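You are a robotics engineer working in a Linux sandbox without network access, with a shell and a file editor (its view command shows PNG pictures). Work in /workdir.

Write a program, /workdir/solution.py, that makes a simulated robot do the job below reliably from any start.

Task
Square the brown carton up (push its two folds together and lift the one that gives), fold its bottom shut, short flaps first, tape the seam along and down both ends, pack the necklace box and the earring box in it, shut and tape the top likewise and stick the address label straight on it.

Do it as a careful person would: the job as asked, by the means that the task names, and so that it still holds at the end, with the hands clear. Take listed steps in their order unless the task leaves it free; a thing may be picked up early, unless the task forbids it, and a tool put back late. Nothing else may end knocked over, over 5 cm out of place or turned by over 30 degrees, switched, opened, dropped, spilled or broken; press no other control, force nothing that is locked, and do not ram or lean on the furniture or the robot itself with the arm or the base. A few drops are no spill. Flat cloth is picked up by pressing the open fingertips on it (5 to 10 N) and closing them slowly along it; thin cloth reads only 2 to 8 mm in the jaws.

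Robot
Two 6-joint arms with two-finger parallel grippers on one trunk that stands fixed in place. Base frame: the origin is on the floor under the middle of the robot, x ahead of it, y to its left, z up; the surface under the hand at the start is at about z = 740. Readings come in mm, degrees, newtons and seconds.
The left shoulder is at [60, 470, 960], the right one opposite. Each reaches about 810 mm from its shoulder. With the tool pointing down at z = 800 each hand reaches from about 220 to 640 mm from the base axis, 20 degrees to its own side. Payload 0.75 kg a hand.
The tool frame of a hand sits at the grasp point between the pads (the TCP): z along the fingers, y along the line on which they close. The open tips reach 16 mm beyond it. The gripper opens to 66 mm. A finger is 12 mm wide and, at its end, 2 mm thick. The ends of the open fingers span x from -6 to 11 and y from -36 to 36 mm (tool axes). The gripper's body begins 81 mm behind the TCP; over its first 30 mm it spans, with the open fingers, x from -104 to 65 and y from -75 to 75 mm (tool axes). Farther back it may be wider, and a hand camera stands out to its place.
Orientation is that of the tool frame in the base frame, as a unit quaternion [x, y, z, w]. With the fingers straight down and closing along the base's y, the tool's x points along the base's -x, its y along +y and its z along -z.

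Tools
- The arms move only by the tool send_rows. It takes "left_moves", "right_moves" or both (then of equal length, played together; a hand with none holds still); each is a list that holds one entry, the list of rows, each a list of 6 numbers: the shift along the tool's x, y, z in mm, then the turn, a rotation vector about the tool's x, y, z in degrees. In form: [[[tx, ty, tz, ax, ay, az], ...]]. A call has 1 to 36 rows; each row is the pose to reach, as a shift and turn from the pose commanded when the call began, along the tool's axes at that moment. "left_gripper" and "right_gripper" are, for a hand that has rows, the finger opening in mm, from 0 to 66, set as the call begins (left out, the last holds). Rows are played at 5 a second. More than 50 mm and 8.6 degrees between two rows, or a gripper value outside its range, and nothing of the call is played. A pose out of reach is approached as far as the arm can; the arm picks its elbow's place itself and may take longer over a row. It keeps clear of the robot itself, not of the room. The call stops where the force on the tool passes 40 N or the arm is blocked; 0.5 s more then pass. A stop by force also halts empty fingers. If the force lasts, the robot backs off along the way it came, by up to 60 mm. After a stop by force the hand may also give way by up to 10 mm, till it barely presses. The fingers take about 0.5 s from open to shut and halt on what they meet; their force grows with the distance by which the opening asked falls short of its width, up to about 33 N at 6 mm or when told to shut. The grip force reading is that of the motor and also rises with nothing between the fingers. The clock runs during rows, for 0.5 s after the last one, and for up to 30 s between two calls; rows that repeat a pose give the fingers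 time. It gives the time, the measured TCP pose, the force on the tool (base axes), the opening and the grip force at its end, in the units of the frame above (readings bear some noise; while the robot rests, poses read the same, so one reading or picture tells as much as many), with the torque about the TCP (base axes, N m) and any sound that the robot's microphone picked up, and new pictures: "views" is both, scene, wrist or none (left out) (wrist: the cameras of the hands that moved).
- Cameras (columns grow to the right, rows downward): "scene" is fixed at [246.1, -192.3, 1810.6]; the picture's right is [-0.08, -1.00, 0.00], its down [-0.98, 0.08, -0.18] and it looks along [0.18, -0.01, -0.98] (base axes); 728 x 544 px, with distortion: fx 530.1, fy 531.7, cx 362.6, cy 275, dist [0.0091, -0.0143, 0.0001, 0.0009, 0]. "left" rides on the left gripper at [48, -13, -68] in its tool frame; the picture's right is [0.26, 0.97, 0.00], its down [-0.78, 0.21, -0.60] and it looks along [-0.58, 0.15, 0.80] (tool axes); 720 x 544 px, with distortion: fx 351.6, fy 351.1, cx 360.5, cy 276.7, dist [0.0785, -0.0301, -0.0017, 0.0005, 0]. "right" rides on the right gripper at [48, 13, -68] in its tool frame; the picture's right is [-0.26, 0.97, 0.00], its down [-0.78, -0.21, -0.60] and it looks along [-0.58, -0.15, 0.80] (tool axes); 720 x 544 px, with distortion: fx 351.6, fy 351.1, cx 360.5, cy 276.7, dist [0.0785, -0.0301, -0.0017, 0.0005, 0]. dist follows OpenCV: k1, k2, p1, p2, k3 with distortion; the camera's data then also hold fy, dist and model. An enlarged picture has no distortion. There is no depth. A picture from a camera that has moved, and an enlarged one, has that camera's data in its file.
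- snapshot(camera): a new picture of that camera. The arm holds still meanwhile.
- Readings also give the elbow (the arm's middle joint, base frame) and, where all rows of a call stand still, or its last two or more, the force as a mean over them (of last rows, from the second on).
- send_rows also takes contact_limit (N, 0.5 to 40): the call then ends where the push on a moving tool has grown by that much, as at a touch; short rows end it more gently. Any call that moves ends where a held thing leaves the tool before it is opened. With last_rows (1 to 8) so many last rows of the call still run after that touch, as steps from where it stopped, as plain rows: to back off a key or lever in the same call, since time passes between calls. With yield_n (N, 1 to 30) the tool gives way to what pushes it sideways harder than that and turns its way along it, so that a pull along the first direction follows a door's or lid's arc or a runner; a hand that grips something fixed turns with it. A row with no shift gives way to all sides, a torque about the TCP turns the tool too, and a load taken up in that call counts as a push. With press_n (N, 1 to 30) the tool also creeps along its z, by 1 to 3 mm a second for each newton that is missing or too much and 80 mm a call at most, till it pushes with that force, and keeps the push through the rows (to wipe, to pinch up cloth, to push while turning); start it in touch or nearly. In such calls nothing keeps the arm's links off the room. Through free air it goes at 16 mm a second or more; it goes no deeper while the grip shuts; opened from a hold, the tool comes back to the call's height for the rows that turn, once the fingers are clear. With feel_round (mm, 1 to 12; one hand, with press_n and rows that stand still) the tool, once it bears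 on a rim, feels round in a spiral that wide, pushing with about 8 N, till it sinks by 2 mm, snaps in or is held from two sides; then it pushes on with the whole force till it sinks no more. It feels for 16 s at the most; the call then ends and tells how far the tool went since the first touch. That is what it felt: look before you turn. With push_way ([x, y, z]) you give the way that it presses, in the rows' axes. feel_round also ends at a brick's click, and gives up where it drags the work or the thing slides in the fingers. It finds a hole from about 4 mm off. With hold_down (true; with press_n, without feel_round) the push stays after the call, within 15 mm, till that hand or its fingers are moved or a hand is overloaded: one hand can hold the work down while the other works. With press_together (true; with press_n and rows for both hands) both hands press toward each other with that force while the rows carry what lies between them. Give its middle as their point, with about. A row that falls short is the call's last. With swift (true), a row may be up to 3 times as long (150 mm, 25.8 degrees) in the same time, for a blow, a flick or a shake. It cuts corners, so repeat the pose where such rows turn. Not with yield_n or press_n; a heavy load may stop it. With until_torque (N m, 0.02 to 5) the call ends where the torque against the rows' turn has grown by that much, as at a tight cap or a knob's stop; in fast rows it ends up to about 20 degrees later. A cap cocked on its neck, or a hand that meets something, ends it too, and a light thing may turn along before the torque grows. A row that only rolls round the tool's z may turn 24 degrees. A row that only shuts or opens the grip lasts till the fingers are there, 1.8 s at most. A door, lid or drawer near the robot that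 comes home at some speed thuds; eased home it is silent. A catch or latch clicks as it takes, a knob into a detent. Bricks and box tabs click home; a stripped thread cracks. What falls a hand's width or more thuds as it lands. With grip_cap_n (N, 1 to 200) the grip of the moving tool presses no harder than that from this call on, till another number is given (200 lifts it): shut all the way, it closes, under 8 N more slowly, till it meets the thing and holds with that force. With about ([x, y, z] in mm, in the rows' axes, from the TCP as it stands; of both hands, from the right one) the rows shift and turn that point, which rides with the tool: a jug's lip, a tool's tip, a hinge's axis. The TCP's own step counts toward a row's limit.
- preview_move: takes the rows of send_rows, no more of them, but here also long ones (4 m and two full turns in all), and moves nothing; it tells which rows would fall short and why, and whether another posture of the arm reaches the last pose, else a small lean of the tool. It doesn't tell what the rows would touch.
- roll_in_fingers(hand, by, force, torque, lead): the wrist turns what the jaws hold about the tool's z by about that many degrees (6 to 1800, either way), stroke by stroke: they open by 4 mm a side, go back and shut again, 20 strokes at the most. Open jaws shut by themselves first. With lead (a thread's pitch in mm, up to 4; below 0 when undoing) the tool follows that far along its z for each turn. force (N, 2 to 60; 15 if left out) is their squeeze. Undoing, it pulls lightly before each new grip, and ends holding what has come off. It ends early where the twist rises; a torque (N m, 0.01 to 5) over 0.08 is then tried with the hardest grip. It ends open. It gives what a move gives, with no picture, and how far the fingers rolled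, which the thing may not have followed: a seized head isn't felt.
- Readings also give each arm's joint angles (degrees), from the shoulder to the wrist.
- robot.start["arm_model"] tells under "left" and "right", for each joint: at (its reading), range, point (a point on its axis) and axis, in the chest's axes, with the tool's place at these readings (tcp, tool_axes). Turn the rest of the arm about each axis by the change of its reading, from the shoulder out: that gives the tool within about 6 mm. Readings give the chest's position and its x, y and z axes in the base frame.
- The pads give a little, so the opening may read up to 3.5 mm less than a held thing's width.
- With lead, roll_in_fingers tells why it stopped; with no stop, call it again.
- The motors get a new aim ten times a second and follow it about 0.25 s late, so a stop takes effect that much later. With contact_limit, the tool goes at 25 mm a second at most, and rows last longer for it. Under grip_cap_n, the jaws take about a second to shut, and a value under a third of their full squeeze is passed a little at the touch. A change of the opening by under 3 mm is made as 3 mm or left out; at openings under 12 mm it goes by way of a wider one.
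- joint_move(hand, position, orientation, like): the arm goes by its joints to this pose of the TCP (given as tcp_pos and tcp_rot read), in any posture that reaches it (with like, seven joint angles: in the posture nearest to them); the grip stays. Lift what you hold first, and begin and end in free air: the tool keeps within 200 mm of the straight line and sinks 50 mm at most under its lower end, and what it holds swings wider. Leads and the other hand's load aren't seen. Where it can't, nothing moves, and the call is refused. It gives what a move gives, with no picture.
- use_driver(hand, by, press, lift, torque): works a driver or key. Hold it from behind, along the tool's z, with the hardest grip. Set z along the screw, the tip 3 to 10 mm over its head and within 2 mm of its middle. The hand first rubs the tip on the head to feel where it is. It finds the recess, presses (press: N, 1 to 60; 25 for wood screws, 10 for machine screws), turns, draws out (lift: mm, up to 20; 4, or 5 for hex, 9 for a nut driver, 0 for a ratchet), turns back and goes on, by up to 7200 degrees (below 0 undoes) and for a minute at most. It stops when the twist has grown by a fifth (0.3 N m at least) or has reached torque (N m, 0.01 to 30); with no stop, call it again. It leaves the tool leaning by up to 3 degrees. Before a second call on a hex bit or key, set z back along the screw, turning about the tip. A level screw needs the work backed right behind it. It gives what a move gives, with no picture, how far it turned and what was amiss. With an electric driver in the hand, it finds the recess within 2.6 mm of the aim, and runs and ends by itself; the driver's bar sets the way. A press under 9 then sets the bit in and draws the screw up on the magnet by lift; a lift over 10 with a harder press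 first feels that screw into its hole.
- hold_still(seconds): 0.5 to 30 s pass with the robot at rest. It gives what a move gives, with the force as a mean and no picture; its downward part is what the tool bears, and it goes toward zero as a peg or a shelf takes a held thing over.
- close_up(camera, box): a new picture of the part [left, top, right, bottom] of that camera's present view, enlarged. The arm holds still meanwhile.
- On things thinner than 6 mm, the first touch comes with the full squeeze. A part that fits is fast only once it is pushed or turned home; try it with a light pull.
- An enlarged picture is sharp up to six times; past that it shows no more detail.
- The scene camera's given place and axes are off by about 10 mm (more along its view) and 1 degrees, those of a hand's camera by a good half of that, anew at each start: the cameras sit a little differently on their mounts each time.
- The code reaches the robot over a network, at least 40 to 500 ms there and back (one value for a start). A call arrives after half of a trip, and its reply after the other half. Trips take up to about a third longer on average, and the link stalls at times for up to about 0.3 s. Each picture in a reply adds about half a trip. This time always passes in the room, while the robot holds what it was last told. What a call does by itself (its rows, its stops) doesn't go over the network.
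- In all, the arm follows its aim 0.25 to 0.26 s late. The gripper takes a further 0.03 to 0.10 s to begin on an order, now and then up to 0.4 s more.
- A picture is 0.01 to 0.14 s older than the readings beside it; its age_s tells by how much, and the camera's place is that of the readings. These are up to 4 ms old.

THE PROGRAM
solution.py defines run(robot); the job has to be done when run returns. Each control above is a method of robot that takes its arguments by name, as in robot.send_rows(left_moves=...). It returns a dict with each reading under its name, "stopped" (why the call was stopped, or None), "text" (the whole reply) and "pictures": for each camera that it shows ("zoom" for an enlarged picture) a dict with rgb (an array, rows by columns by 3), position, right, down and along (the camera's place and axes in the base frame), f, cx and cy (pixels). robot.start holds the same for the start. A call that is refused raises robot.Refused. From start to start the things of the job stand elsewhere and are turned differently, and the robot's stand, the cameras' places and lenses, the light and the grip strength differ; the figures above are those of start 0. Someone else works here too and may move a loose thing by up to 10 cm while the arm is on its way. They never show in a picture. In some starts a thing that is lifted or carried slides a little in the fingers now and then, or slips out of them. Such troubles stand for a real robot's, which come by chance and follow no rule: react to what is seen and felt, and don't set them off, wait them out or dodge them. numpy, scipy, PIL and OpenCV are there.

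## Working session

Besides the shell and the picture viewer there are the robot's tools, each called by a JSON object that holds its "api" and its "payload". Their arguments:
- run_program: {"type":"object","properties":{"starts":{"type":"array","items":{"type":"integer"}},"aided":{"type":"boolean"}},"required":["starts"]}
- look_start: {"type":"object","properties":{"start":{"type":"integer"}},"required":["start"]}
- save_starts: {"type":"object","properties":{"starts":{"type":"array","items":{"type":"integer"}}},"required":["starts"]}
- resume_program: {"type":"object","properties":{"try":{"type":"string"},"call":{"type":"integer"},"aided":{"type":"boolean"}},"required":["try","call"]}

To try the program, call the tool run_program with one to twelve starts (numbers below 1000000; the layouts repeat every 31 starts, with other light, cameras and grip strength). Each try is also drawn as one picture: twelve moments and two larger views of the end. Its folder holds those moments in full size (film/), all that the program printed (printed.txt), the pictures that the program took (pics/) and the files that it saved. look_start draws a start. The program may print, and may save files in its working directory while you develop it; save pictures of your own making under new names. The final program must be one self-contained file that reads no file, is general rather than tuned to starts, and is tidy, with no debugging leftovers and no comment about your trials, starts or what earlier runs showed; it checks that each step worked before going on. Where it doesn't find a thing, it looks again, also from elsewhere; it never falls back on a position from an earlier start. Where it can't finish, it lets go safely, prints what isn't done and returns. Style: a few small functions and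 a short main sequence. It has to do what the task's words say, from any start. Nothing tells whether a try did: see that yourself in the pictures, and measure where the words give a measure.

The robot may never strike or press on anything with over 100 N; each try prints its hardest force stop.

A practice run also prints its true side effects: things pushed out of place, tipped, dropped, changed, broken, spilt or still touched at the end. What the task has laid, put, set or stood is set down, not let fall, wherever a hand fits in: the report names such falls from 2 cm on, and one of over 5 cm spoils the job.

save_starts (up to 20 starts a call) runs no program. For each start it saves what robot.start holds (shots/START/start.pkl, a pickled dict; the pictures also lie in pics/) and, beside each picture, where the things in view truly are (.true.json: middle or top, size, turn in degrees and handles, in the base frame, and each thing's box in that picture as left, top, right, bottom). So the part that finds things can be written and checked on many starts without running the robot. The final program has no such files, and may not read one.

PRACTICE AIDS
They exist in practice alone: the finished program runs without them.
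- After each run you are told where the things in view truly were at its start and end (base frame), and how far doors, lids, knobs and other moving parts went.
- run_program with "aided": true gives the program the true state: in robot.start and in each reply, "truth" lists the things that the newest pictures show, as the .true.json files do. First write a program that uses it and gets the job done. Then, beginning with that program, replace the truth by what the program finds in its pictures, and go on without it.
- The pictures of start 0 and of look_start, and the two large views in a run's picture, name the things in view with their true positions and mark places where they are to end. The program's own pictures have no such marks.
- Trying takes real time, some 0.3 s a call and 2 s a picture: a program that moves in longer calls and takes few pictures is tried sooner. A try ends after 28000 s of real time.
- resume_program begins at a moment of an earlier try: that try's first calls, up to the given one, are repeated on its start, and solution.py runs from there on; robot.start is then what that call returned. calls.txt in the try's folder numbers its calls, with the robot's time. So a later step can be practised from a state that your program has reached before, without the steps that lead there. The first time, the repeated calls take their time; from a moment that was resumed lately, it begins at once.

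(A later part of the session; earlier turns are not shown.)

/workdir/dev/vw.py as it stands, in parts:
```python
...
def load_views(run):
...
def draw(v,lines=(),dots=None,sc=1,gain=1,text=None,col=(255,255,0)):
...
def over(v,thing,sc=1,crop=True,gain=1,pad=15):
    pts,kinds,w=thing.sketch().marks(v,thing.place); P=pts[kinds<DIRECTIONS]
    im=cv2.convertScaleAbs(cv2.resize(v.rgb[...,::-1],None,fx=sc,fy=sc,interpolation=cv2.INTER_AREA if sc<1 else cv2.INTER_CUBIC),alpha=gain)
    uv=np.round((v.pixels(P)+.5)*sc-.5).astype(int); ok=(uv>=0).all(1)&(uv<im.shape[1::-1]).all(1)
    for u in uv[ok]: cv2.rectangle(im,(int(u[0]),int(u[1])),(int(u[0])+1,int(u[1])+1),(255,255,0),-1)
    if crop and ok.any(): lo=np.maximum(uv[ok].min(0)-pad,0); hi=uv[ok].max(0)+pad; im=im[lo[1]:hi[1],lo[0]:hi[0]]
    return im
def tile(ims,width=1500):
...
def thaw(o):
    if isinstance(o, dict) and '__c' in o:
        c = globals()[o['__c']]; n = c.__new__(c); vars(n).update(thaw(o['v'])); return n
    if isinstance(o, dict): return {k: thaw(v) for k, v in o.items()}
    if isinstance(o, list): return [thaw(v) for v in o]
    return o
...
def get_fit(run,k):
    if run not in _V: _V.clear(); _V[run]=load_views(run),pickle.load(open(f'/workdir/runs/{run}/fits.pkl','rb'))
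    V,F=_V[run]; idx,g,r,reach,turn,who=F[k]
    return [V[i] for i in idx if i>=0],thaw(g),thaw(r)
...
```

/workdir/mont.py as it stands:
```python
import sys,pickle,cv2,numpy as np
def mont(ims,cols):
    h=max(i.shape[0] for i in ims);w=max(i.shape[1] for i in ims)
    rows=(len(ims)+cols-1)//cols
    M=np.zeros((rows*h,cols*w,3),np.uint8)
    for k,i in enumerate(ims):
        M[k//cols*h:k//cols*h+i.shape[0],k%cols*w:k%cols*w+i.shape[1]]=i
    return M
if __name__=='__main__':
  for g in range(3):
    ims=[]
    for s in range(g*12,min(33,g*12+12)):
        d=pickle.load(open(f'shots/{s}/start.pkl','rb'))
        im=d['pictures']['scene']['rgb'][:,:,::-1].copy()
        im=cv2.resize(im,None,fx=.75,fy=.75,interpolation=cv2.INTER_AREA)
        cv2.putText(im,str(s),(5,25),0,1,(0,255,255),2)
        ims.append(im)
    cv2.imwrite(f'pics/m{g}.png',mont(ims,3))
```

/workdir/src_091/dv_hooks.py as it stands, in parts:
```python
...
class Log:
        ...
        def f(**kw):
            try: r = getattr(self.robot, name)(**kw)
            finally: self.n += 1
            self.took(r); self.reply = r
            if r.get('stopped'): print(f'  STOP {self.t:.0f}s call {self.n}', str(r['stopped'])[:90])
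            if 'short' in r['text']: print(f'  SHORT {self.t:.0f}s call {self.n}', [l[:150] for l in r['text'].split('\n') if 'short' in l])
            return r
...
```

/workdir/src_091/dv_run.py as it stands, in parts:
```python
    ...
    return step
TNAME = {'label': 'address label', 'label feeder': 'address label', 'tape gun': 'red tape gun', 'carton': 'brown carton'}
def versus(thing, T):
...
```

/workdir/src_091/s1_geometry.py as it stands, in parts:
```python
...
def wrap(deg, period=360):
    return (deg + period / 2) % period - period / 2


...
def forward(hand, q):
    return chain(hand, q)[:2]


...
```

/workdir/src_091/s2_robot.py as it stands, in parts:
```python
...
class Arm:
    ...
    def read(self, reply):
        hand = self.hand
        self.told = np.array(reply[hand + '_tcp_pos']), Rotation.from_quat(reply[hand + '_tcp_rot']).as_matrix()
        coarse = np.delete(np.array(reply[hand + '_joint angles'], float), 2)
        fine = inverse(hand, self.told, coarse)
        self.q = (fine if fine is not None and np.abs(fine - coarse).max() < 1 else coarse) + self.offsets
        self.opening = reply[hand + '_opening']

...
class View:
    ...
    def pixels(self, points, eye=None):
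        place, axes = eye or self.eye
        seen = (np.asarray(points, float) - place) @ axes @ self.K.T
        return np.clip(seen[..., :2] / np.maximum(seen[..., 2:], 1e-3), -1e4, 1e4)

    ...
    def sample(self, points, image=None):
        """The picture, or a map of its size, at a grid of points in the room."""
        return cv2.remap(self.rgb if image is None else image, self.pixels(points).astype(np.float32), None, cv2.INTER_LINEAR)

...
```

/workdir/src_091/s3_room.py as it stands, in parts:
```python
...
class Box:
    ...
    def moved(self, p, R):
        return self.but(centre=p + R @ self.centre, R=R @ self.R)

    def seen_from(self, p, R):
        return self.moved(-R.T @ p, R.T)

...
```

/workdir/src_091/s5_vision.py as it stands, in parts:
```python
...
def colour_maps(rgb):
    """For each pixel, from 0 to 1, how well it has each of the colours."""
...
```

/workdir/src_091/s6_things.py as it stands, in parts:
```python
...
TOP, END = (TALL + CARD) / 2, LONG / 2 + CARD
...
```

```bash
cd /workdir && cat > /tmp/a.py <<'E'
exec(open('/workdir/dev/vw.py').read())
ims=[]
for run,ks in (('091_start27',[50,51]),('091_start22',[56])):
    for k in ks:
        vs,g,r=get_fit(run,k); print(run,k,g[0].place,r.place,[v.camera for v in vs])
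        ims+=[over(v,r,.5,crop=False,gain=1.2) for v in vs]
tile(ims,1200)
E
python3 /tmp/a.py; grep -n "earrin" runs/091_start27/log.txt | head
```

```text
091_start27 50 [315.8 242.8  22.8] [400.7 243.3  43.9] ['right', 'left', 'scene']
091_start27 51 [400.7 243.3  43.9] [405.  245.8  39.2] ['right', 'left', 'scene']
091_start22 56 [344.2 347.8 -90.2] [344.9 332.8 -89.3] ['right', 'left', 'scene']
5:56 108s   F7 search<survey earrin [316. 243.  23.] q0.53 s1.4 rs err [ 6.8 -4.2 -0.2]
120:404 1033s PICK_ITEM earring box
122:411 1045s   F51 engage<pick_item earrin [405. 246.  39.] q0.12 s0.0 rlsrls err [96.  -1.2 16.2]
123:411 1045s TROUBLE Lost('the earring box is not seen') ['pack_boxes:2170', 'pack_item:1466', 'pick_item:1406', 'engage:1288', '_logged_measure:2352', 'measure:1241']
124:414 1045s   views 173 {'brown carton': ([460.0, 25.0, 792.0], -50.0, 90), 'necklace box': ([428.0, -7.0, 766.0], 40.0, 1), 'earring box': ([309.0, 247.0, 757.0], 113.0, 0)}
129:430 1060s     packed earring box True (array([-273. ,  101.3,  -35.2]), np.float64(73.09145098429417), 0)
```

View /workdir/pics/a.png

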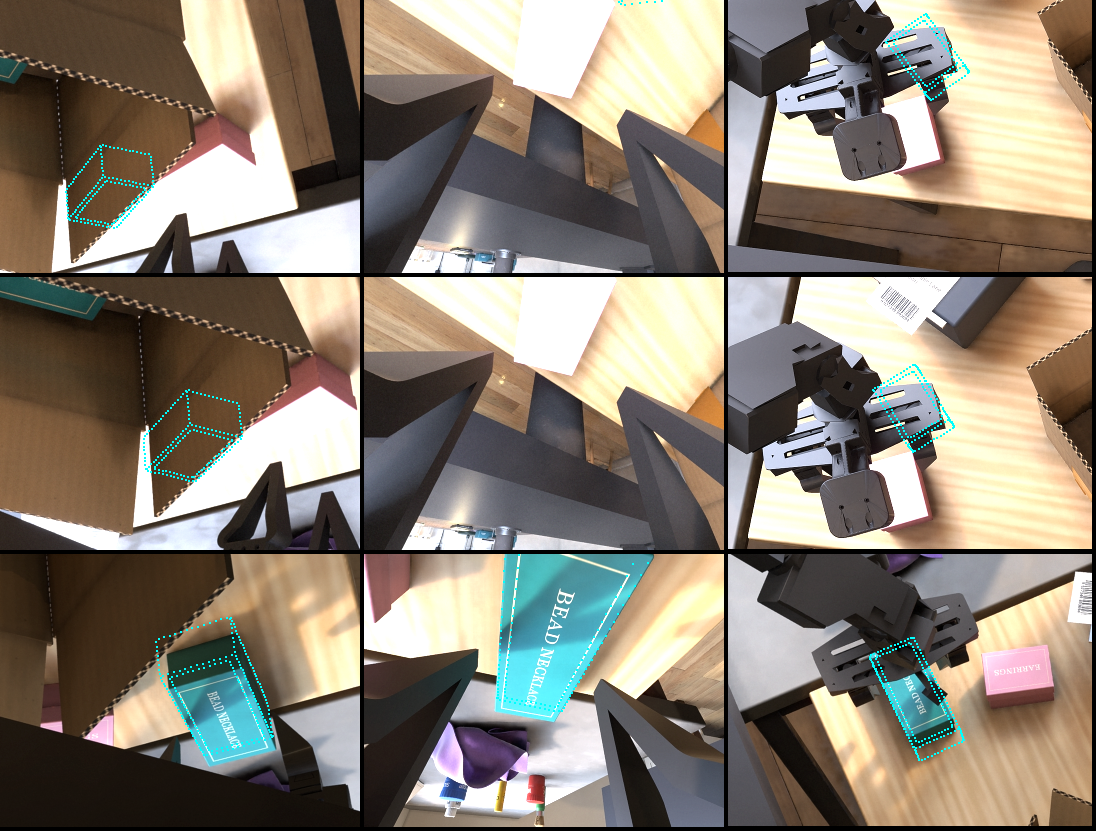

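```bash
cd /workdir && cat > /tmp/a.py <<'E'
exec(open('/workdir/dev/vw.py').read())
V=load_views('091_start27')
vs=[v for v in V if 427<v.call<=430]
ims=[]
for v in vs:
    m=colour_maps(v.rgb)['pink']
    ims+=[cv2.resize(v.rgb[...,::-1],None,fx=.5,fy=.5),cv2.resize(cv2.cvtColor((m*255).astype(np.uint8),cv2.COLOR_GRAY2BGR),None,fx=.5,fy=.5)]
tile(ims,1500)
E
python3 /tmp/a.py; echo "--- 15"; W=170 ./lg 091_start15 0 2000 | awk '/== 3/,/== 4/' | grep -v "^[0-9]* F" | head -70
```

```text
--- 15
147 == 3 fold and tape the bottom
147 STAND_UP
166 CARRY
195 CRIMP 0
208 CRIMP 2
221 BARE_ENDS
221 TAPE_FAR_HALF
221 SHUT_LONG_FLAPS
228 HOLD_FLAPS
242 DRAG_GUN
259 seat [6.5 -0 -15 ] turn -11.8 q0.57 s1.4 err in gun [0.5 0.5 -2.5] truth 155 100 [936,1272] F33
260 roll (102,64.25) rips 3 e [-3.7 -2.5 -1.7]
262 roll (120.5,46) rips 0 e [-6.5 -1.9 2.8]
263 roll (122.5,2) rips 0 e [-3.3 -0.7 -0.7]
265 roll (120.5,46) rips 0 e [-8.3 -3.2 2.1]
266 roll (122.5,2) rips 0 e [-3.7 0 -2.8]
268 roll (120.5,46) rips 0 e [-10 -2.5 1.1]
269 roll (122.5,2) rips 0 e [-4.2 -0.9 -2.4]
276 TAPE_NEAR_HALF
282 seat [8.7 -0 -19.4] turn -14.9 q0.64 s2.3 err in gun [-1.6 7.6 -3 ] truth -59 91 [951,1264] F35
292 roll (-120.5,4) rips 0 e [5.5 0.1 -3 ]
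293 roll (-122.5,46) rips 1 e [-1.5 0.6 -2.6]
295 roll (-120.5,4) rips 0 e [8.2 0.5 -3.7]
296 roll (-122.5,46) rips 0 e [-1.3 0.9 -1.6]
298 roll (-120.5,4) rips 0 e [11.1 0.3 -3.1]
299 roll (-122.5,46) rips 0 e [-1.3 0.9 -1.6]
311 roll (30,64.25) rips 5 e [-4.5 -5.1 6.4]
313 PUT_GUN_DOWN
326 BARE_ENDS
327 taped None [48 0 52.2] False view 130
328 taped None [-48 0 52.2] True view 131
330 taped left [-108.5 0 28 ] False view 132
330 TROUBLE Trouble('a part of the seam has no tape') ['shut_and_tape:2156']
333 views 133 {'brown carton': ([329,-129,866],-49,90),'necklace box': ([292,214,755],-90,0),'earring box': ([332,294,757],110,0)}
333 RECOVER
347 DRAG_GUN
362 BARE_ENDS
363 taped None [48 0 52.2] False view 150
364 taped None [-48 0 52.2] True view 151
366 taped left [-108.5 0 28 ] False view 152
366 TAPE_FAR_HALF
366 HOLD_FLAPS
375 DRAG_GUN
394 seat [5.5 -0 -12.5] turn -9.8 q0.60 s1.4 err in gun [1.6 -0.3 -2.6] truth 150 97 [941,1276] F49
395 roll (102,64.25) rips 3 e [-2.6 -2.5 -4.5]
397 roll (120.5,46) rips 0 e [-6 -2.2 2.6]
398 roll (122.5,2) rips 2 e [-2.1 -1.3 0.5]
404 TAPE_NEAR_HALF
410 seat [7.6 -0 -16.4] turn -12.4 q0.64 s2.3 err in gun [-1.5 7.6 -3.7] truth -39 90 [954,1268] F51
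420 roll (-120.5,4) rips 0 e [6.3 -0.8 -1.1]
421 roll (-122.5,46) rips 2 e [-0.9 -0.7 -0.5]
431 roll (30,64.25) rips 4 e [-2.5 -3.2 3.9]
433 PUT_GUN_DOWN
446 BARE_ENDS
447 taped None [48 0 52.2] False view 177
448 taped None [-48 0 52.2] True view 178
450 taped left [-108.5 0 28 ] True view 179
450 TROUBLE Trouble('a part of the seam has no tape') ['shut_and_tape:2156']
453 views 180 {'brown carton': ([322,-120,866],-50,90),'necklace box': ([292,214,755],-90,0),'earring box': ([332,294,757],110,0)}
453 RECOVER
467 SLIDE_SHUT
485 BARE_ENDS
486 taped None [48 0 52.2] False view 198
487 taped None [-48 0 52.2] True view 199
489 taped left [-108.5 0 28 ] True view 200
489 TAPE_FAR_HALF
489 HOLD_FLAPS
498 DRAG_GUN
517 seat [4 0 -10.8] turn -8.3 q0.56 s1.4 err in gun [0.2 0.4 -2.1] truth 147 97 [939,1274] F65
518 roll (102,64.25) rips 3 e [-4.3 -3.2 -4.6]
```

View /workdir/pics/a.png

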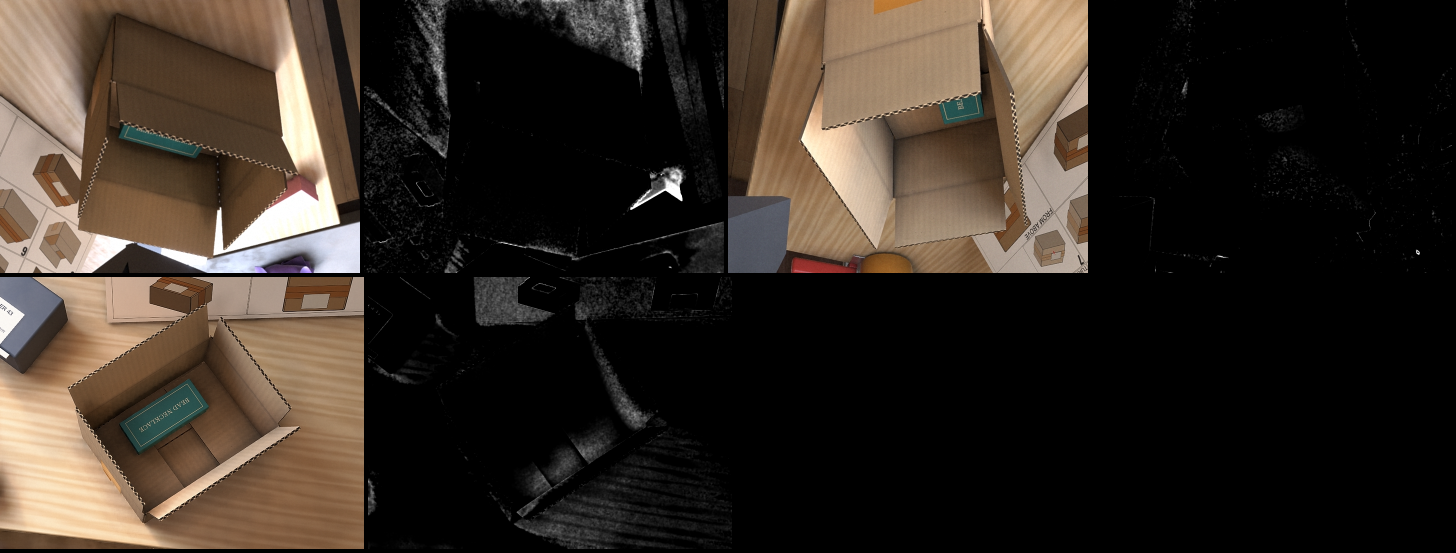

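```bash
cd /workdir && W=170 ./lg 091_start7 0 2000 | grep -E "roll|taped|TROUBLE|==|seat" | head -80; cat > /tmp/a.py <<'E'
exec(open('/workdir/dev/vw.py').read())
V=load_views('091_start15'); F=pickle.load(open('/workdir/runs/091_start15/fits.pkl','rb'))
ims=[]
for i in (130,177,198):
    z=[v for v in V[:i] if v.camera=='scene' and v.zoom][-1]
    ims.append(cv2.resize(z.rgb[...,::-1],None,fx=.66,fy=.66))
for i in (132,179): ims.append(cv2.resize(V[i].rgb[...,::-1],None,fx=.66,fy=.66))
tile(ims,1500)
E
python3 /tmp/a.py
```

```text
0 == 0 find the things
63 == 1 make room
97 == 2 square the up
142 == 3 fold and tape the bottom
252 seat [21.1 -0 1.2] turn -8.4 q0.52 s0.8 err in gun [8 -0.7 5.6] truth 142 94 [936,1270] F33
253 roll (102,64.25) rips 3 e [2.3 -3.4 -12.7]
255 roll (120.5,46) rips 0 e [-6.3 -3.1 5.3]
256 roll (122.5,2) rips 0 e [8.3 -5.1 28.7]
258 roll (120.5,46) rips 0 e [-8.1 -2.9 2.9]
259 roll (122.5,2) rips 0 e [-4.4 -0.7 2.1]
261 roll (120.5,46) rips 0 e [-10.6 -2.8 0 ]
262 roll (122.5,2) rips 0 e [-5.2 -0.7 2.2]
275 seat [11.2 -0 -12.5] turn -9.6 q0.65 s1.5 err in gun [-3.5 2 -4.6] truth -22 89 [959,1273] F35
285 roll (-120.5,4) rips 0 e [3.9 -0.1 -2.3]
286 roll (-122.5,46) rips 1 e [-0.1 1.4 -2 ]
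288 roll (-120.5,4) rips 0 e [6.9 0.7 -1.3]
289 roll (-122.5,46) rips 0 e [-0.3 0.9 -2.2]
291 roll (-120.5,4) rips 0 e [9.2 1.2 -3.6]
292 roll (-122.5,46) rips 0 e [0.1 0.7 -2.4]
302 roll (30,64.25) rips 0 e [0.5 1 -19.9]
321 taped None [48 0 52.2] False view 133
322 taped None [-48 0 52.2] False view 134
322 TROUBLE Trouble('a part of the seam has no tape') ['shut_and_tape:2156']
372 taped None [48 0 52.2] False view 158
373 taped None [-48 0 52.2] False view 159
400 seat [16.2 0 11.2] turn -2.3 q0.53 s0.8 err in gun [6 -0.7 4.3] truth 129 88 [935,1267] F52
401 roll (102,64.25) rips 3 e [3.3 -2.6 -15.6]
403 roll (120.5,46) rips 1 e [-5.5 -3.1 1 ]
404 roll (122.5,2) rips 2 e [-2.5 -1.2 1.8]
416 seat [11.7 0 4.9] turn 3.4 q0.67 s1.6 err in gun [-0.1 2.3 -2.2] truth 15 86 [956,1271] F54
426 roll (-120.5,4) rips 1 e [0.5 -1.2 0.1]
427 roll (-122.5,46) rips 1 e [-0.4 -0.3 -0 ]
435 roll (30,64.25) rips 5 e [-3 -3.7 3.1]
451 taped None [48 0 52.2] True view 184
452 taped None [-48 0 52.2] True view 185
454 taped right [108.5 0 28 ] True view 186
456 taped left [-108.5 0 28 ] True view 187
456 == 4 turn the over
495 == 5 pack the two boxes
541 TROUBLE Dropped('stopped in row 5 (left hand): the held thing left the tool') ['pack_boxes:2170','pack_item:1478','engage:1287','travel:585','swing:321','play:288']
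630 == 6 fold and tape the top
703 seat [15 -0 -3.9] turn -5.3 q0.50 s0.7 err in gun [2.9 -0.2 0.9] truth 145 96 [858,1193] F93
704 roll (102,64.25) rips 3 e [-2 -0.7 -2.1]
706 roll (120.5,46) rips 1 e [-5.6 -2 -0.4]
707 roll (122.5,2) rips 2 e [-3.7 -0.9 -1.6]
717 seat [14.6 0 -4.2] turn -3.4 q0.67 s1.4 err in gun [-1 3.1 -2.1] truth -19 89 [882,1194] F95
727 roll (-120.5,4) rips 1 e [2.3 -3.6 -2.5]
728 roll (-122.5,46) rips 1 e [1.6 -1.7 -1.2]
738 roll (30,64.25) rips 5 e [-3.3 -5.3 3.8]
754 taped None [48 0 52.2] True view 317
755 taped None [-48 0 52.2] True view 318
757 taped right [108.5 0 28 ] True view 319
759 taped left [-108.5 0 28 ] False view 320
759 TROUBLE Trouble('a part of the seam has no tape') ['shut_top:2175','shut_and_tape:2156']
776 taped None [48 0 52.2] True view 329
777 taped None [-48 0 52.2] True view 330
779 taped right [108.5 0 28 ] True view 331
781 taped left [-108.5 0 28 ] False view 332
800 seat [5.6 0 5 ] turn 1.1 q0.79 s1.4 err in gun [-2.6 -0.5 -3 ] truth -2 90 [876,1185] F103
810 roll (-120.5,4) rips 1 e [0.1 -3.2 0.2]
811 roll (-122.5,46) rips 1 e [1.4 0.2 1.4]
819 roll (30,64.25) rips 5 e [-2.1 -4 6.4]
835 taped None [48 0 52.2] True view 348
836 taped None [-48 0 52.2] True view 349
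838 taped right [108.5 0 28 ] True view 350
840 taped left [-108.5 0 28 ] False view 351
840 TROUBLE Trouble('a part of the seam has no tape') ['shut_top:2175','shut_and_tape:2156']
857 taped None [48 0 52.2] True view 360
858 taped None [-48 0 52.2] True view 361
860 taped right [108.5 0 28 ] True view 362
862 taped left [-108.5 0 28 ] False view 363
882 seat [12.6 0 1 ] turn 1.7 q0.73 s1.3 err in gun [1.5 0 -3.9] truth 16 89 [874,1183] F111
891 roll (-120.5,4) rips 1 e [0.5 -2.5 -1.1]
892 roll (-122.5,46) rips 1 e [0.1 -0.6 -0.6]
900 roll (30,64.25) rips 5 e [-2.5 -1.7 2.7]
916 taped None [48 0 52.2] True view 379
917 taped None [-48 0 52.2] True view 380
919 taped right [108.5 0 28 ] True view 381
921 taped left [-108.5 0 28 ] False view 382
921 TROUBLE Trouble('a part of the seam has no tape') ['shut_top:2175','shut_and_tape:2156']
```

View /workdir/pics/a.png

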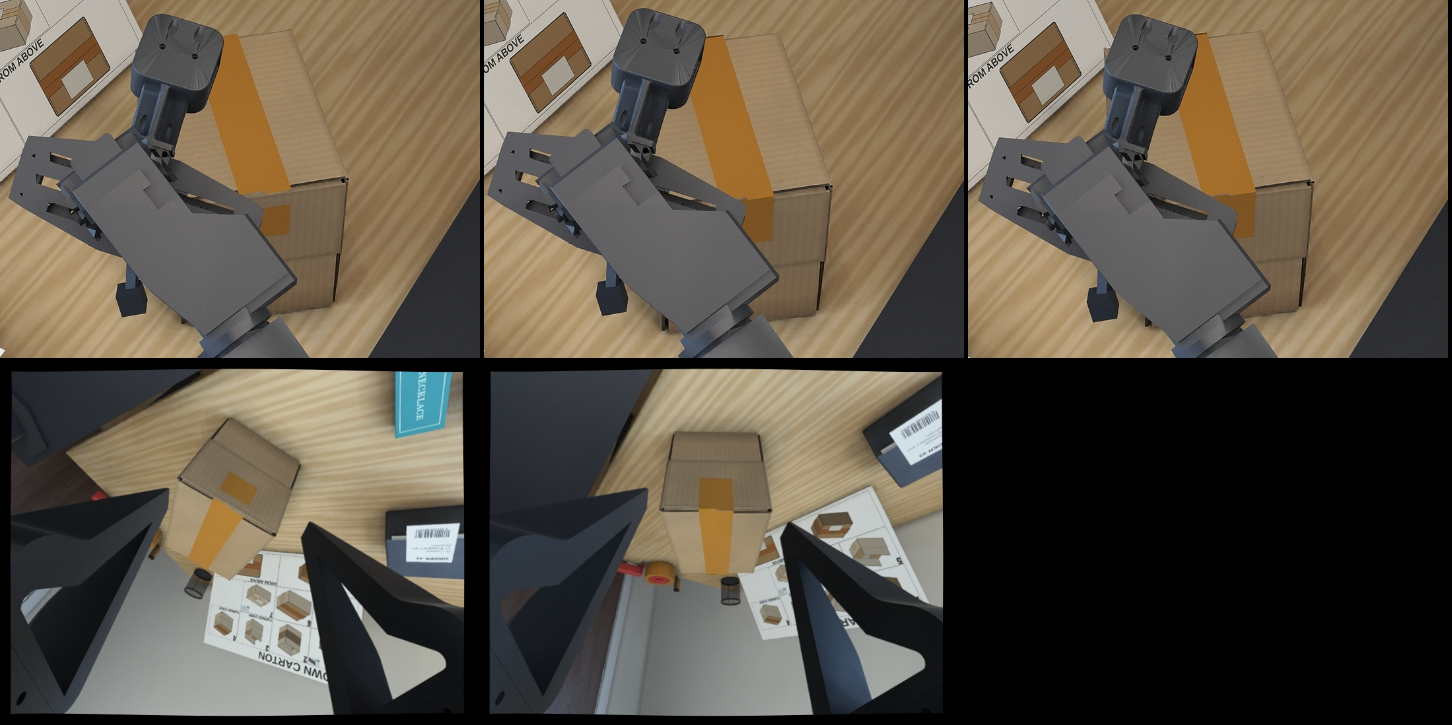

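```bash
cd /workdir && cat > /tmp/a.py <<'E'
exec(open('/workdir/dev/vw.py').read())
ims=[]
def last_carton(run,i):
    F=pickle.load(open(f'/workdir/runs/{run}/fits.pkl','rb'))
    return [thaw(f[2]) for f in F if f[0] and max(f[0])<i and f[2]['__c']=='Carton'][-1]
for run,items in (('091_start15',[(130,(48,0,TOP),X*48),(177,(48,0,TOP),X*48)]),('091_start7',[(133,(48,0,TOP),X*48),(320,(-END,0,28),Z*16),(351,(-END,0,28),Z*16)])):
    V=load_views(run)
    for i,middle,along in items:
        c=last_carton(run,i); v=V[i]
        points = c.centre + (np.array(middle) + np.multiply.outer(np.linspace(-1, 1, 9), along)[:, None] + np.multiply.outer([-52, -44, 44, 52, -13, 13], Y)) @ c.R.T
        w=np.log(v.sample(points, cv2.GaussianBlur(v.rgb, (0, 0), 1)) + 15.) @ [1, 0, -1]
        print(run,i,np.round(w[:,4:].T-np.median(w[:,:4],1),2).tolist())
        im=draw(v,dots=points.reshape(-1,3),sc=3); uv=v.pixels(points.reshape(-1,3))*3; lo=np.maximum(uv.min(0)-90,0).astype(int); hi=(uv.max(0)+90).astype(int)
        ims.append(im[lo[1]:hi[1],lo[0]:hi[0]])
tile(ims,1500)
E
python3 /tmp/a.py
```

```text
091_start15 130 [[0.76, 0.86, 1.01, 1.01, 0.94, 0.94, 0.9, 0.9, 0.81], [0.74, 0.88, 0.98, 0.87, 0.42, -0.13, -0.2, -0.21, -0.22]]
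091_start15 177 [[0.74, 0.76, 0.91, 0.99, 1.0, 0.94, 0.94, 0.93, 0.91], [0.74, 0.74, 0.91, 1.0, 0.83, 0.37, -0.13, -0.2, -0.19]]
091_start7 133 [[0.0, 0.02, 0.58, 0.58, 0.58, 0.57, 0.57, 0.56, 0.57], [0.01, 0.01, 0.51, 0.58, 0.58, 0.57, 0.57, 0.56, 0.59]]
091_start7 320 [[0.39, 0.04, 0.01, 0.02, 0.01, -0.0, 0.0, 0.02, 0.02], [0.34, 0.04, 0.01, 0.01, 0.03, 0.02, -0.0, 0.02, -0.01]]
091_start7 351 [[0.61, 0.61, 0.62, 0.64, 0.62, 0.33, 0.02, 0.0, -0.01], [0.66, 0.6, 0.62, 0.64, 0.62, 0.3, 0.01, 0.0, -0.02]]
```

View /workdir/pics/a.png

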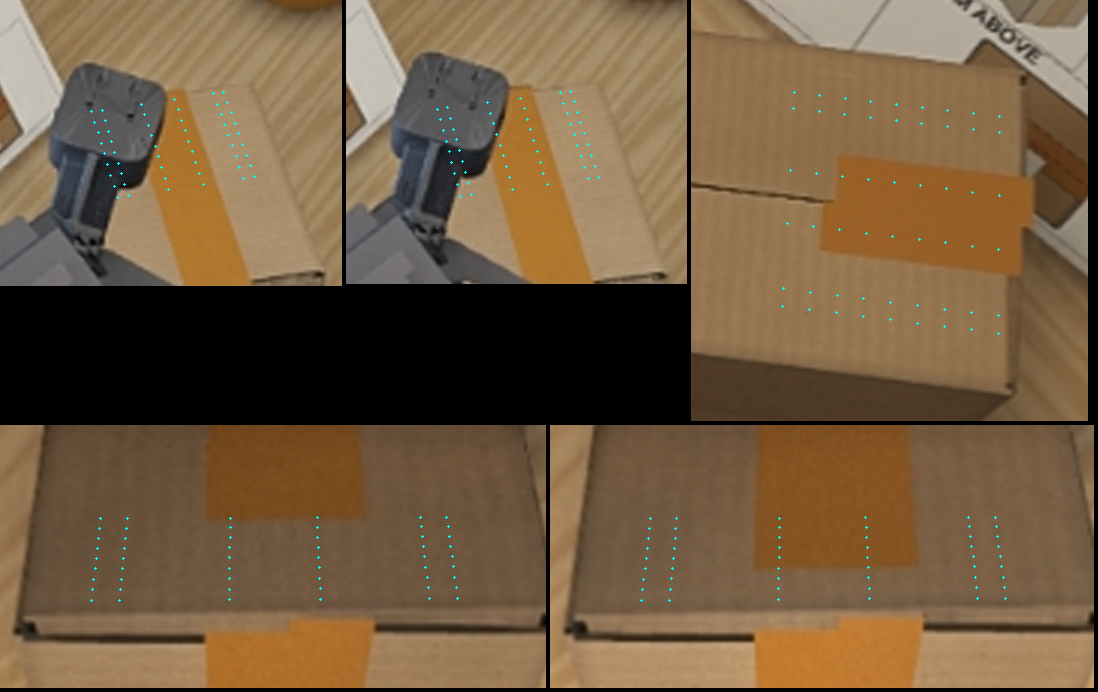

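```bash
cd /workdir && for r in 090_start2 090_start21 090_start5 090_start7 090_start9 091_start1 091_start13 091_start22 091_start27 091_start4; do echo "## $r"; ./lg $r 0 2000 | grep -E "roll|taped|seat" | sed -e 's/ truth.*//' -e 's/^[0-9]* //' -e 's/ view.*//' -e 's/roll (102,64.25)/TF/; s/roll (30,64.25)/TN/; s/roll (-*120.5,[0-9]*)/p/; s/roll (-*122.5,[0-9]*)/r/; s/ rips /:/; s/ e //; s/taped [a-zA-Z]* \[[^]]*\] True/+/; s/taped [a-zA-Z]* \[[^]]*\] False/NO/; s/ q0.* err in gun//; s/seat/\nS/' | tr '\n' ' ' | sed 's/ S /\n S /g'; echo; done; python3 - <<'E'
import json,glob
P=[json.load(open(f'/workdir/shots/{k}/pics/000_scene.json'))['position'] if glob.glob(f'/workdir/shots/{k}/pics/000_scene.json') else None for k in range(31)]
print([(k,[round(x) for x in p]) for k,p in enumerate(P) if p])
E
```

```text
## 090_start2

 S [9.6 0 14 ] turn 6.2 [1.5 4.2 -5.8] TF:3[2.4 -2.4 -5.2] p:1[-3.1 -3.4 2.9] r:2[-2.1 -0.2 0.3] NO NO 
 S [2.5 -0 10 ] turn 4.6 [-4.7 3.9 -5.6] TF:3[2.5 -1.6 -9.1] p:1[-6.8 -2 5.9] r:0[-4 -3.7 17.9] p:0[-8.2 -2.2 2.6] r:2[-2.8 0 0.2] 
 S [-6.1 -0 12.9] turn 4.3 [-15.6 10.7 -6.3] p:0[2.8 -1.9 -0 ] r:1[1 0.7 0.7] p:0[2.6 -2.5 0.3] r:1[1 0.4 -1.1] TN:0[-4.6 -6.5 17.3] NO NO NO NO 
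 S [8.5 0 11 ] turn 5.2 [1.6 3.4 -5.4] TF:3[1.3 -2.3 -8 ] p:0[-11 -0.6 5.2] r:0[-12.8 0.7 25.5] TROUBLE NoWay('the right hand does not reach [604 -323 1092]') ['shut_and_tape:2091','tape_far_half:1911','roll_on_wall:1891','roll:2308','roll:18 
## 090_start21

 S [-2.5 -0 7.5] turn 1.9 [-7.1 -3.5 0.9] TF:4[-3.9 -2 3.7] p:1[-0.6 -5.1 2.2] r:2[-2.5 -1 -0.9] 
 S [5.6 -0 9.5] turn 3.2 [-0.6 -0.5 1.4] p:1[-1.3 -2.1 -1.1] r:2[0.3 1 -2.2] TN:4[-3.9 -3.5 1.8] + + + + 
## 090_start5

 S [0.7 0 10.4] turn 3.1 [-3.2 2.5 0.6] TF:4[-3.4 -0.4 5.6] p:1[0.5 -3.3 3 ] r:2[-1.6 -0.6 3.4] 
 S [4.1 0 13.1] turn 3.2 [-3.1 7.1 -1.8] p:1[2 -1.1 3.5] r:1[0.6 -0.1 0.9] TN:4[-5.6 -1.5 5.5] + + + + 
## 090_start7

 S [15.7 -0 -0.8] turn -6.4 [4.6 0.7 2.3] TF:3[-3.8 -2.3 -1.6] p:1[-5.7 -3.4 0.4] r:2[-2.8 -1.1 1.1] 
 S [7.1 -0 -6.7] turn -16.4 [-6.9 4.9 -5.8] p:0[4.6 0.8 -0.3] r:0[-0.5 -0.3 -0 ] p:0[7.7 -0.1 -0.6] r:1[-0.3 -0.2 0.3] p:0[10.1 0.1 -1.5] r:0[1 0.2 0.6] TN:1[-3.7 -4.5 7.3] NO NO NO NO 
 S [16.1 0 -4 ] turn -8.3 [4.8 -0.2 2.3] TF:3[-2.9 -1 -0.9] p:1[-4.7 -2.8 -0 ] r:2[-4.2 -0.5 0 ] 
 S [22.1 0 -10.5] turn -5.6 [3 5.5 -3.7] p:1[3.1 -0.5 -1.5] r:2[-0.7 0.5 -0.7] TN:4[-1.9 -3 0.1] + + + + 
## 090_start9

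 S [3.8 0 9 ] turn 3.6 [-2.2 -1.2 0.9] TF:3[-1.4 -1.4 0.7] p:1[-3.8 -2.6 2.4] r:2[-3.1 -0.6 -1.1] 
 S [-1.8 -0 14.7] turn -8.3 [-7.8 2.6 0.6] p:0[-2.2 -3 0.4] r:0[-0.6 -0 -0.9] p:0[-0.3 -2.4 0.6] r:1[-0.6 -0.9 -1.3] p:0[0.9 -3 -0.5] r:1[-0.7 -0.4 -0.4] TN:1[-2.5 -2.7 -4 ] NO NO NO NO 
 S [4.6 0 -6.2] turn 6.4 [-5.6 -0 1.2] TF:3[-3.4 -3 4.6] TROUBLE NoWay('the right hand does not reach [582 -260 1129]') ['shut_and_tape:2091','tape_far_half:1910','roll:2308','roll:1878','go:310','follow NO NO 
 S [2.9 0 10.6] turn 3.6 [-3.6 -0.7 1.5] TF:4[-3.3 -2.7 3.6] p:1[-2 -4.1 2.1] r:2[-2.4 -2.1 -0.3] 
 S [-2.1 0 11 ] turn -8.6 [-9 3.5 -3.9] p:0[0.1 -1.5 0.8] r:0[-0.4 1 0.2] p:0[1.2 -1.9 0.7] r:1[0.1 0.2 -0.2] p:0[2.5 -2 0.7] r:1[-0.6 -0.6 -0.5] TN:3[-6.3 -4.7 13.8] 
## 091_start1

 S [0.9 0 4.9] turn -1.2 [-0.2 3 8.7] TF:3[-6 -1.7 0.5] p:1[-1.2 -2.5 0.7] r:2[-4.8 0.6 0.5] 
 S [0.8 0 5.3] turn -1.2 [-3.8 6.8 6.1] p:0[-2.4 -3 -1.9] r:2[0.2 -0.1 0.1] TN:5[-3 -4.2 6.8] + + + + 
 S [-2.5 -0 11 ] turn 6.1 [-2.2 1.9 9.9] TF:4[-4.3 -1.3 2.6] p:1[1.5 -4.1 1.6] r:3[-2 -0.3 -1.1] 
 S [-1.3 0 15.2] turn 5.9 [-5 8.3 9.6] p:2[-0.3 -1 -0.7] r:2[1 1.2 0.5] TN:5[-2.6 -3.4 5.6] + + + + 
## 091_start13

 S [4 -0 11.4] turn 4.1 [2.6 4 -2 ] TF:3[-3.5 -1.5 0.8] p:1[-3.2 -2.6 1.5] r:2[-2.4 -0.8 -1.7] 
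 S [2.9 -0 14.5] turn 5.8 [-2.1 7.5 -1.3] p:0[-4 -2.3 -4.1] r:2[-1.2 0.9 -4.2] TN:5[-4.5 -3.8 3.5] + + + + 
 S [-5.4 0 6 ] turn 2.6 [-3.6 3.3 -2.4] TF:4[-3.9 -1.8 4 ] p:1[-0.4 -4.1 1.7] r:3[-2.1 -1.1 0.3] 
 S [-1 0 10.8] turn 4.9 [-3.7 6.3 -1.3] p:2[-1.6 -3.8 -0.5] r:2[0 0.2 -0.8] TN:4[-3 -1.9 4.3] + + + + 
## 091_start22

 S [-6.4 -0 -3.1] turn -6 [-8 4.2 -3.1] TF:3[-5.8 -1.3 0.8] p:1[-1.7 -2.5 -0.4] r:1[-3.8 -0.7 -2.6] 
 S [0.2 -0 -4.3] turn -5.3 [-6.1 5.6 -5.2] p:0[1.6 -0.4 0 ] r:2[-0.1 -0.4 0.2] TN:5[-4.7 -6.1 7.2] + + + + 
## 091_start27

 S [5.7 -0 7.5] turn 1.5 [1.8 -1.8 2.1] TF:3[2.2 -2.6 -9.4] p:1[-3.1 -3.5 0.4] r:1[-1.3 -1.6 -1.7] 
 S [1.6 -0 9.7] turn 1.7 [-3.3 3.2 1.4] p:1[-1.2 -3.1 1.1] r:1[-0.7 0.3 0.3] TN:4[-2.9 -4.8 5.2] + + + + 
 S [5.4 -0 7.2] turn 2.5 [1.3 -2.1 3.1] TF:3[-2.8 -2.3 -0.6] p:1[-2.1 -4.5 1.3] r:2[-2.5 -2.6 -0.8] 
 S [0.9 -0 10.6] turn 2.4 [-4.7 2.6 1.6] p:2[-0.6 -5.3 1.5] r:3[1.3 -1.4 -0.9] TN:5[-1.8 -2 6.3] + + + + 
## 091_start4

 S [5.2 0 13.2] turn 3.3 [2.3 4.9 2.1] TF:3[-5.1 -2.6 1.7] p:1[-2.7 -3.3 3.6] r:2[-3.6 -1.4 1.2] 
 S [2.4 0 15.8] turn 5.4 [-4.3 10.9 3.1] p:0[0 -3 -1.7] r:2[1.4 -0 -0.8] TN:4[-3.7 -4.2 6.7] + + + + 
 S [5.5 0 11.8] turn 3.8 [3.8 5.4 3 ] TF:3[-4.2 -2.5 0.7] p:1[-3 -3.6 1.5] r:2[-5.2 -1.6 -0.9] 
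 S [1.5 0 15.5] turn 5 [-5 11 4.7] p:1[-0.5 -4.2 -2.3] r:2[0.4 0.4 -1.1] NO NO 
 S [5.3 -0 15 ] turn 4.7 [4.9 5.3 3.1] TF:4[-3 -3.1 -3.2] p:1[-2.7 -3.8 0.3] r:1[-4.3 -2 -0.2] 
 S [-0.6 -0 18.5] turn 8.1 [-4 11.3 2.6] p:1[0.4 -2.7 -2.3] r:2[-0.3 0.8 -0.8] 
[(0, [246, -192, 1811]), (1, [110, -482, 2057]), (2, [213, 182, 1697]), (3, [323, -351, 1706]), (4, [98, 85, 2030]), (5, [90, 38, 1721]), (6, [243, 198, 1725]), (7, [208, -288, 1691]), (8, [281, -59, 1752]), (9, [339, 207, 1752]), (10, [275, 196, 1701]), (11, [208, 354, 2092]), (12, [318, -310, 1706]), (13, [351, -112, 1723]), (14, [201, 13, 1766]), (15, [-161, 964, 2050]), (16, [360, -350, 1723]), (17, [222, -68, 1768]), (18, [297, -91, 1778]), (19, [291, -91, 1749]), (20, [306, -95, 1744]), (21, [342, -123, 1741]), (22, [318, -218, 1743]), (23, [261, -13, 1711]), (24, [41, -87, 2050]), (25, [290, 212, 1778]), (26, [278, 39, 1752]), (27, [174, 21, 1732]), (28, [226, 68, 1770]), (29, [206, -44, 2066]), (30, [219, 228, 1688])]
```

```bash
cd /workdir && cat > /tmp/a.py <<'E'
exec(open('/workdir/dev/vw.py').read())
import pickle
for run in ('091_start7','091_start15','091_start1','091_start13','091_start27','091_start4','091_start22'):
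    L=pickle.load(open(f'/workdir/runs/{run}/views.pkl','rb')); F=pickle.load(open(f'/workdir/runs/{run}/fits.pkl','rb'))
    for k,f in enumerate(F):
        if f[5]==['seat']:
            vs=[L[i] for i in f[0]]; g=thaw(f[2]); q=vs[0]['arms']['right'][0]; held=g.seen_from(*forward('right',q))
            def err(v):
                t=v['truth'].get('red tape gun'); G=held.moved(*forward('right',v['arms']['right'][0]))
                return t and (G.R.T@(np.array(t['centre'])-G.centre)).round()
            e0=[err(v) for v in vs if err(v) is not None]
            out=f'{run[4:]} F{k} call {vs[0]["call"]} open {vs[0]["arms"]["right"][1]} true-model {e0[-1] if e0 else None}'
            for j in range(k+1,k+3):
                if F[j][2]['__c']=='Carton':
                    vv=[L[i] for i in F[j][0]]; e=[err(v) for v in vv if err(v) is not None]; c=thaw(F[j][2]); c0=thaw(F[j][1])[0]
                    out+=f' | {e[-1] if e else None} op {vv[0]["arms"]["right"][1]} cart {(c0.R.T@(c.centre-c0.centre))[:2].round()} {wrap(c.yaw-c0.yaw):.0f}'
                else: break
            print(out.replace('  ',' '))
E
python3 /tmp/a.py; grep -m3 -n "grip" runs/091_start7/calls.txt | cut -c1-250; ls runs/091_start7
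```

```text
start7 F33 call 251 open 21.9 true-model [-8. 1. -6.] | [-4. -2. -9.] op 22.1 cart [-2. 3.] 0
start7 F35 call 273 open 22.1 true-model [ 4. -2. 5.] | [ 3. -2. 5.] op 22.1 cart [ 2. -0.] -0 | [25. -1. 0.] op 21.9 cart [-3. 2.] 0
start7 F52 call 399 open 21.9 true-model [-6. 1. -4.] | [-4. -2. -4.] op 21.9 cart [-2. 0.] -1
start7 F54 call 414 open 21.9 true-model [ 0. -2. 2.] | [-0. -2. 2.] op 21.9 cart [-1. -1.] 1 | [4. 0. 4.] op 21.9 cart [-7. 2.] -1
start7 F93 call 702 open 21.9 true-model [-3. 0. -1.] | [ 0. -3. 3.] op 22.1 cart [-0. 1.] 0
start7 F95 call 715 open 22.1 true-model [ 1. -3. 2.] | [ 0. -3. 2.] op 22.1 cart [-0. -1.] -1 | [ 5. -1. 1.] op 21.9 cart [-6. 1.] 0
start7 F103 call 798 open 21.9 true-model [3. 1. 3.] | [3. 0. 3.] op 21.9 cart [-0. -0.] -0 | [ 7. -1. -1.] op 21.9 cart [-5. 1.] 0
start7 F111 call 880 open 21.9 true-model [-2. -0. 4.] | [-1. 0. 4.] op 21.9 cart [-0. -0.] -0 | [3. 0. 6.] op 21.9 cart [-3. 1.] -0
start15 F33 call 258 open 22.0 true-model [-0. -1. 3.] | [ 5. -8. -1.] op 22.7 cart [-6. 5.] 0
start15 F35 call 280 open 22.3 true-model [ 2. -8. 3.] | [ 1. -7. 2.] op 22.3 cart [-1. -0.] -0 | [15. 0. -9.] op 22.0 cart [-3. 2.] 0
start15 F49 call 393 open 22.0 true-model [-2. 0. 3.] | [ 5. -8. -0.] op 22.7 cart [-7. 1.] -2
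start15 F51 call 408 open 22.3 true-model [ 2. -8. 4.] | [ 2. -7. 3.] op 22.3 cart [4. 2.] 1 | [ 6. 0. -6.] op 22.0 cart [-2. -0.] -1
start15 F65 call 516 open 22.0 true-model [-0. -0. 2.] | [ 4. -8. 1.] op 22.7 cart [-5. 2.] -1
start1 F36 call 278 open 21.8 true-model [ 0. -3. -9.] | [ 4. -7. -6.] op 21.8 cart [-4. 3.] 0
start1 F38 call 293 open 21.8 true-model [ 4. -7. -6.] | [ 5. -6. -7.] op 21.8 cart [0. 1.] -0 | [ 2. -2. -6.] op 21.8 cart [-4. 0.] 0
start1 F69 call 541 open 21.8 true-model [ 2. -2. -10.] | [ 6. -8. -5.] op 22.1 cart [-2. -1.] -1
start1 F71 call 556 open 22.1 true-model [ 5. -8. -10.] | [ 5. -7. -10.] op 22.1 cart [-0. 0.] 0 | [ 4. -2. -9.] op 21.8 cart [-5. 0.] 0
start13 F32 call 252 open 21.8 true-model [-3. -4. 2.] | [ 2. -7. 5.] op 22.0 cart [-3. 4.] -0
start13 F34 call 265 open 21.8 true-model [ 2. -7. 1.] | [ 2. -6. 1.] op 21.8 cart [3. 1.] 0 | [ 0. -3. 3.] op 21.8 cart [-7. 1.] 1
start13 F65 call 515 open 21.8 true-model [ 4. -3. 2.] | [ 9. -7. 6.] op 22.0 cart [-2. -3.] -2
start13 F67 call 528 open 22.0 true-model [ 4. -6. 1.] | [ 3. -6. 1.] op 21.8 cart [1. 1.] 0 | [ 3. -2. 4.] op 21.8 cart [-3. 0.] 0
start27 F31 call 245 open 21.6 true-model [-2. 2. -2.] | [-1. -3. 2.] op 21.8 cart [-3. 0.] -1
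start27 F33 call 258 open 21.8 true-model [ 3. -3. -1.] | [ 3. -3. -2.] op 21.6 cart [-0. 0.] -1 | [ 5. 3. -4.] op 21.6 cart [4. 2.] 1
start27 F65 call 508 open 21.6 true-model [-1. 2. -3.] | [ 0. -2. 2.] op 21.6 cart [-2. -2.] -1
start27 F67 call 522 open 21.6 true-model [ 5. -3. -2.] | [ 5. -2. -1.] op 21.6 cart [-0. -1.] -0 | [ 4. 4. -4.] op 21.6 cart [-4. -2.] 0
start4 F33 call 262 open 21.6 true-model [-2. -5. -2.] | [ 1. -12.  1.] op 22.7 cart [-5. 2.] -0
start4 F35 call 276 open 22.5 true-model [ 4. -11. -3.] | [ 4. -11. -3.] op 22.5 cart [ 0. -0.] 0 | [ 3. -4. 2.] op 21.8 cart [-3. 0.] -1
start4 F74 call 562 open 21.6 true-model [-4. -5. -3.] | [ 1. -11.  0.] op 22.7 cart [-1. -0.] -1
start4 F76 call 576 open 22.5 true-model [ 5. -11. -5.] | [ 5. -11. -4.] op 22.5 cart [ 2. -0.] 0 | [ 4. -4. 1.] op 21.8 cart [-1. -0.] 0
start4 F84 call 639 open 21.6 true-model [-5. -5. -3.] | [ -0. -12.  1.] op 22.7 cart [0. 0.] 0
start4 F86 call 654 open 22.7 true-model [ 4. -11. -3.] | [ 6. -11. -4.] op 22.5 cart [-1. 0.] 0 | [ 2. -4. 0.] op 21.8 cart [-2. -1.] 0
start22 F40 call 299 open 21.6 true-model [ 8. -4. 3.] | [12. -5. 5.] op 21.8 cart [-2. 3.] 0
start22 F42 call 314 open 21.8 true-model [ 6. -6. 5.] | [ 5. -5. 6.] op 21.8 cart [-0. 0.] 0 | [ 6. -3. 3.] op 21.6 cart [-7. 2.] 0
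calls.txt
cps.pkl
film
film.png
fits.pkl
log.txt
pics
printed.txt
solution.py
views.pkl
```

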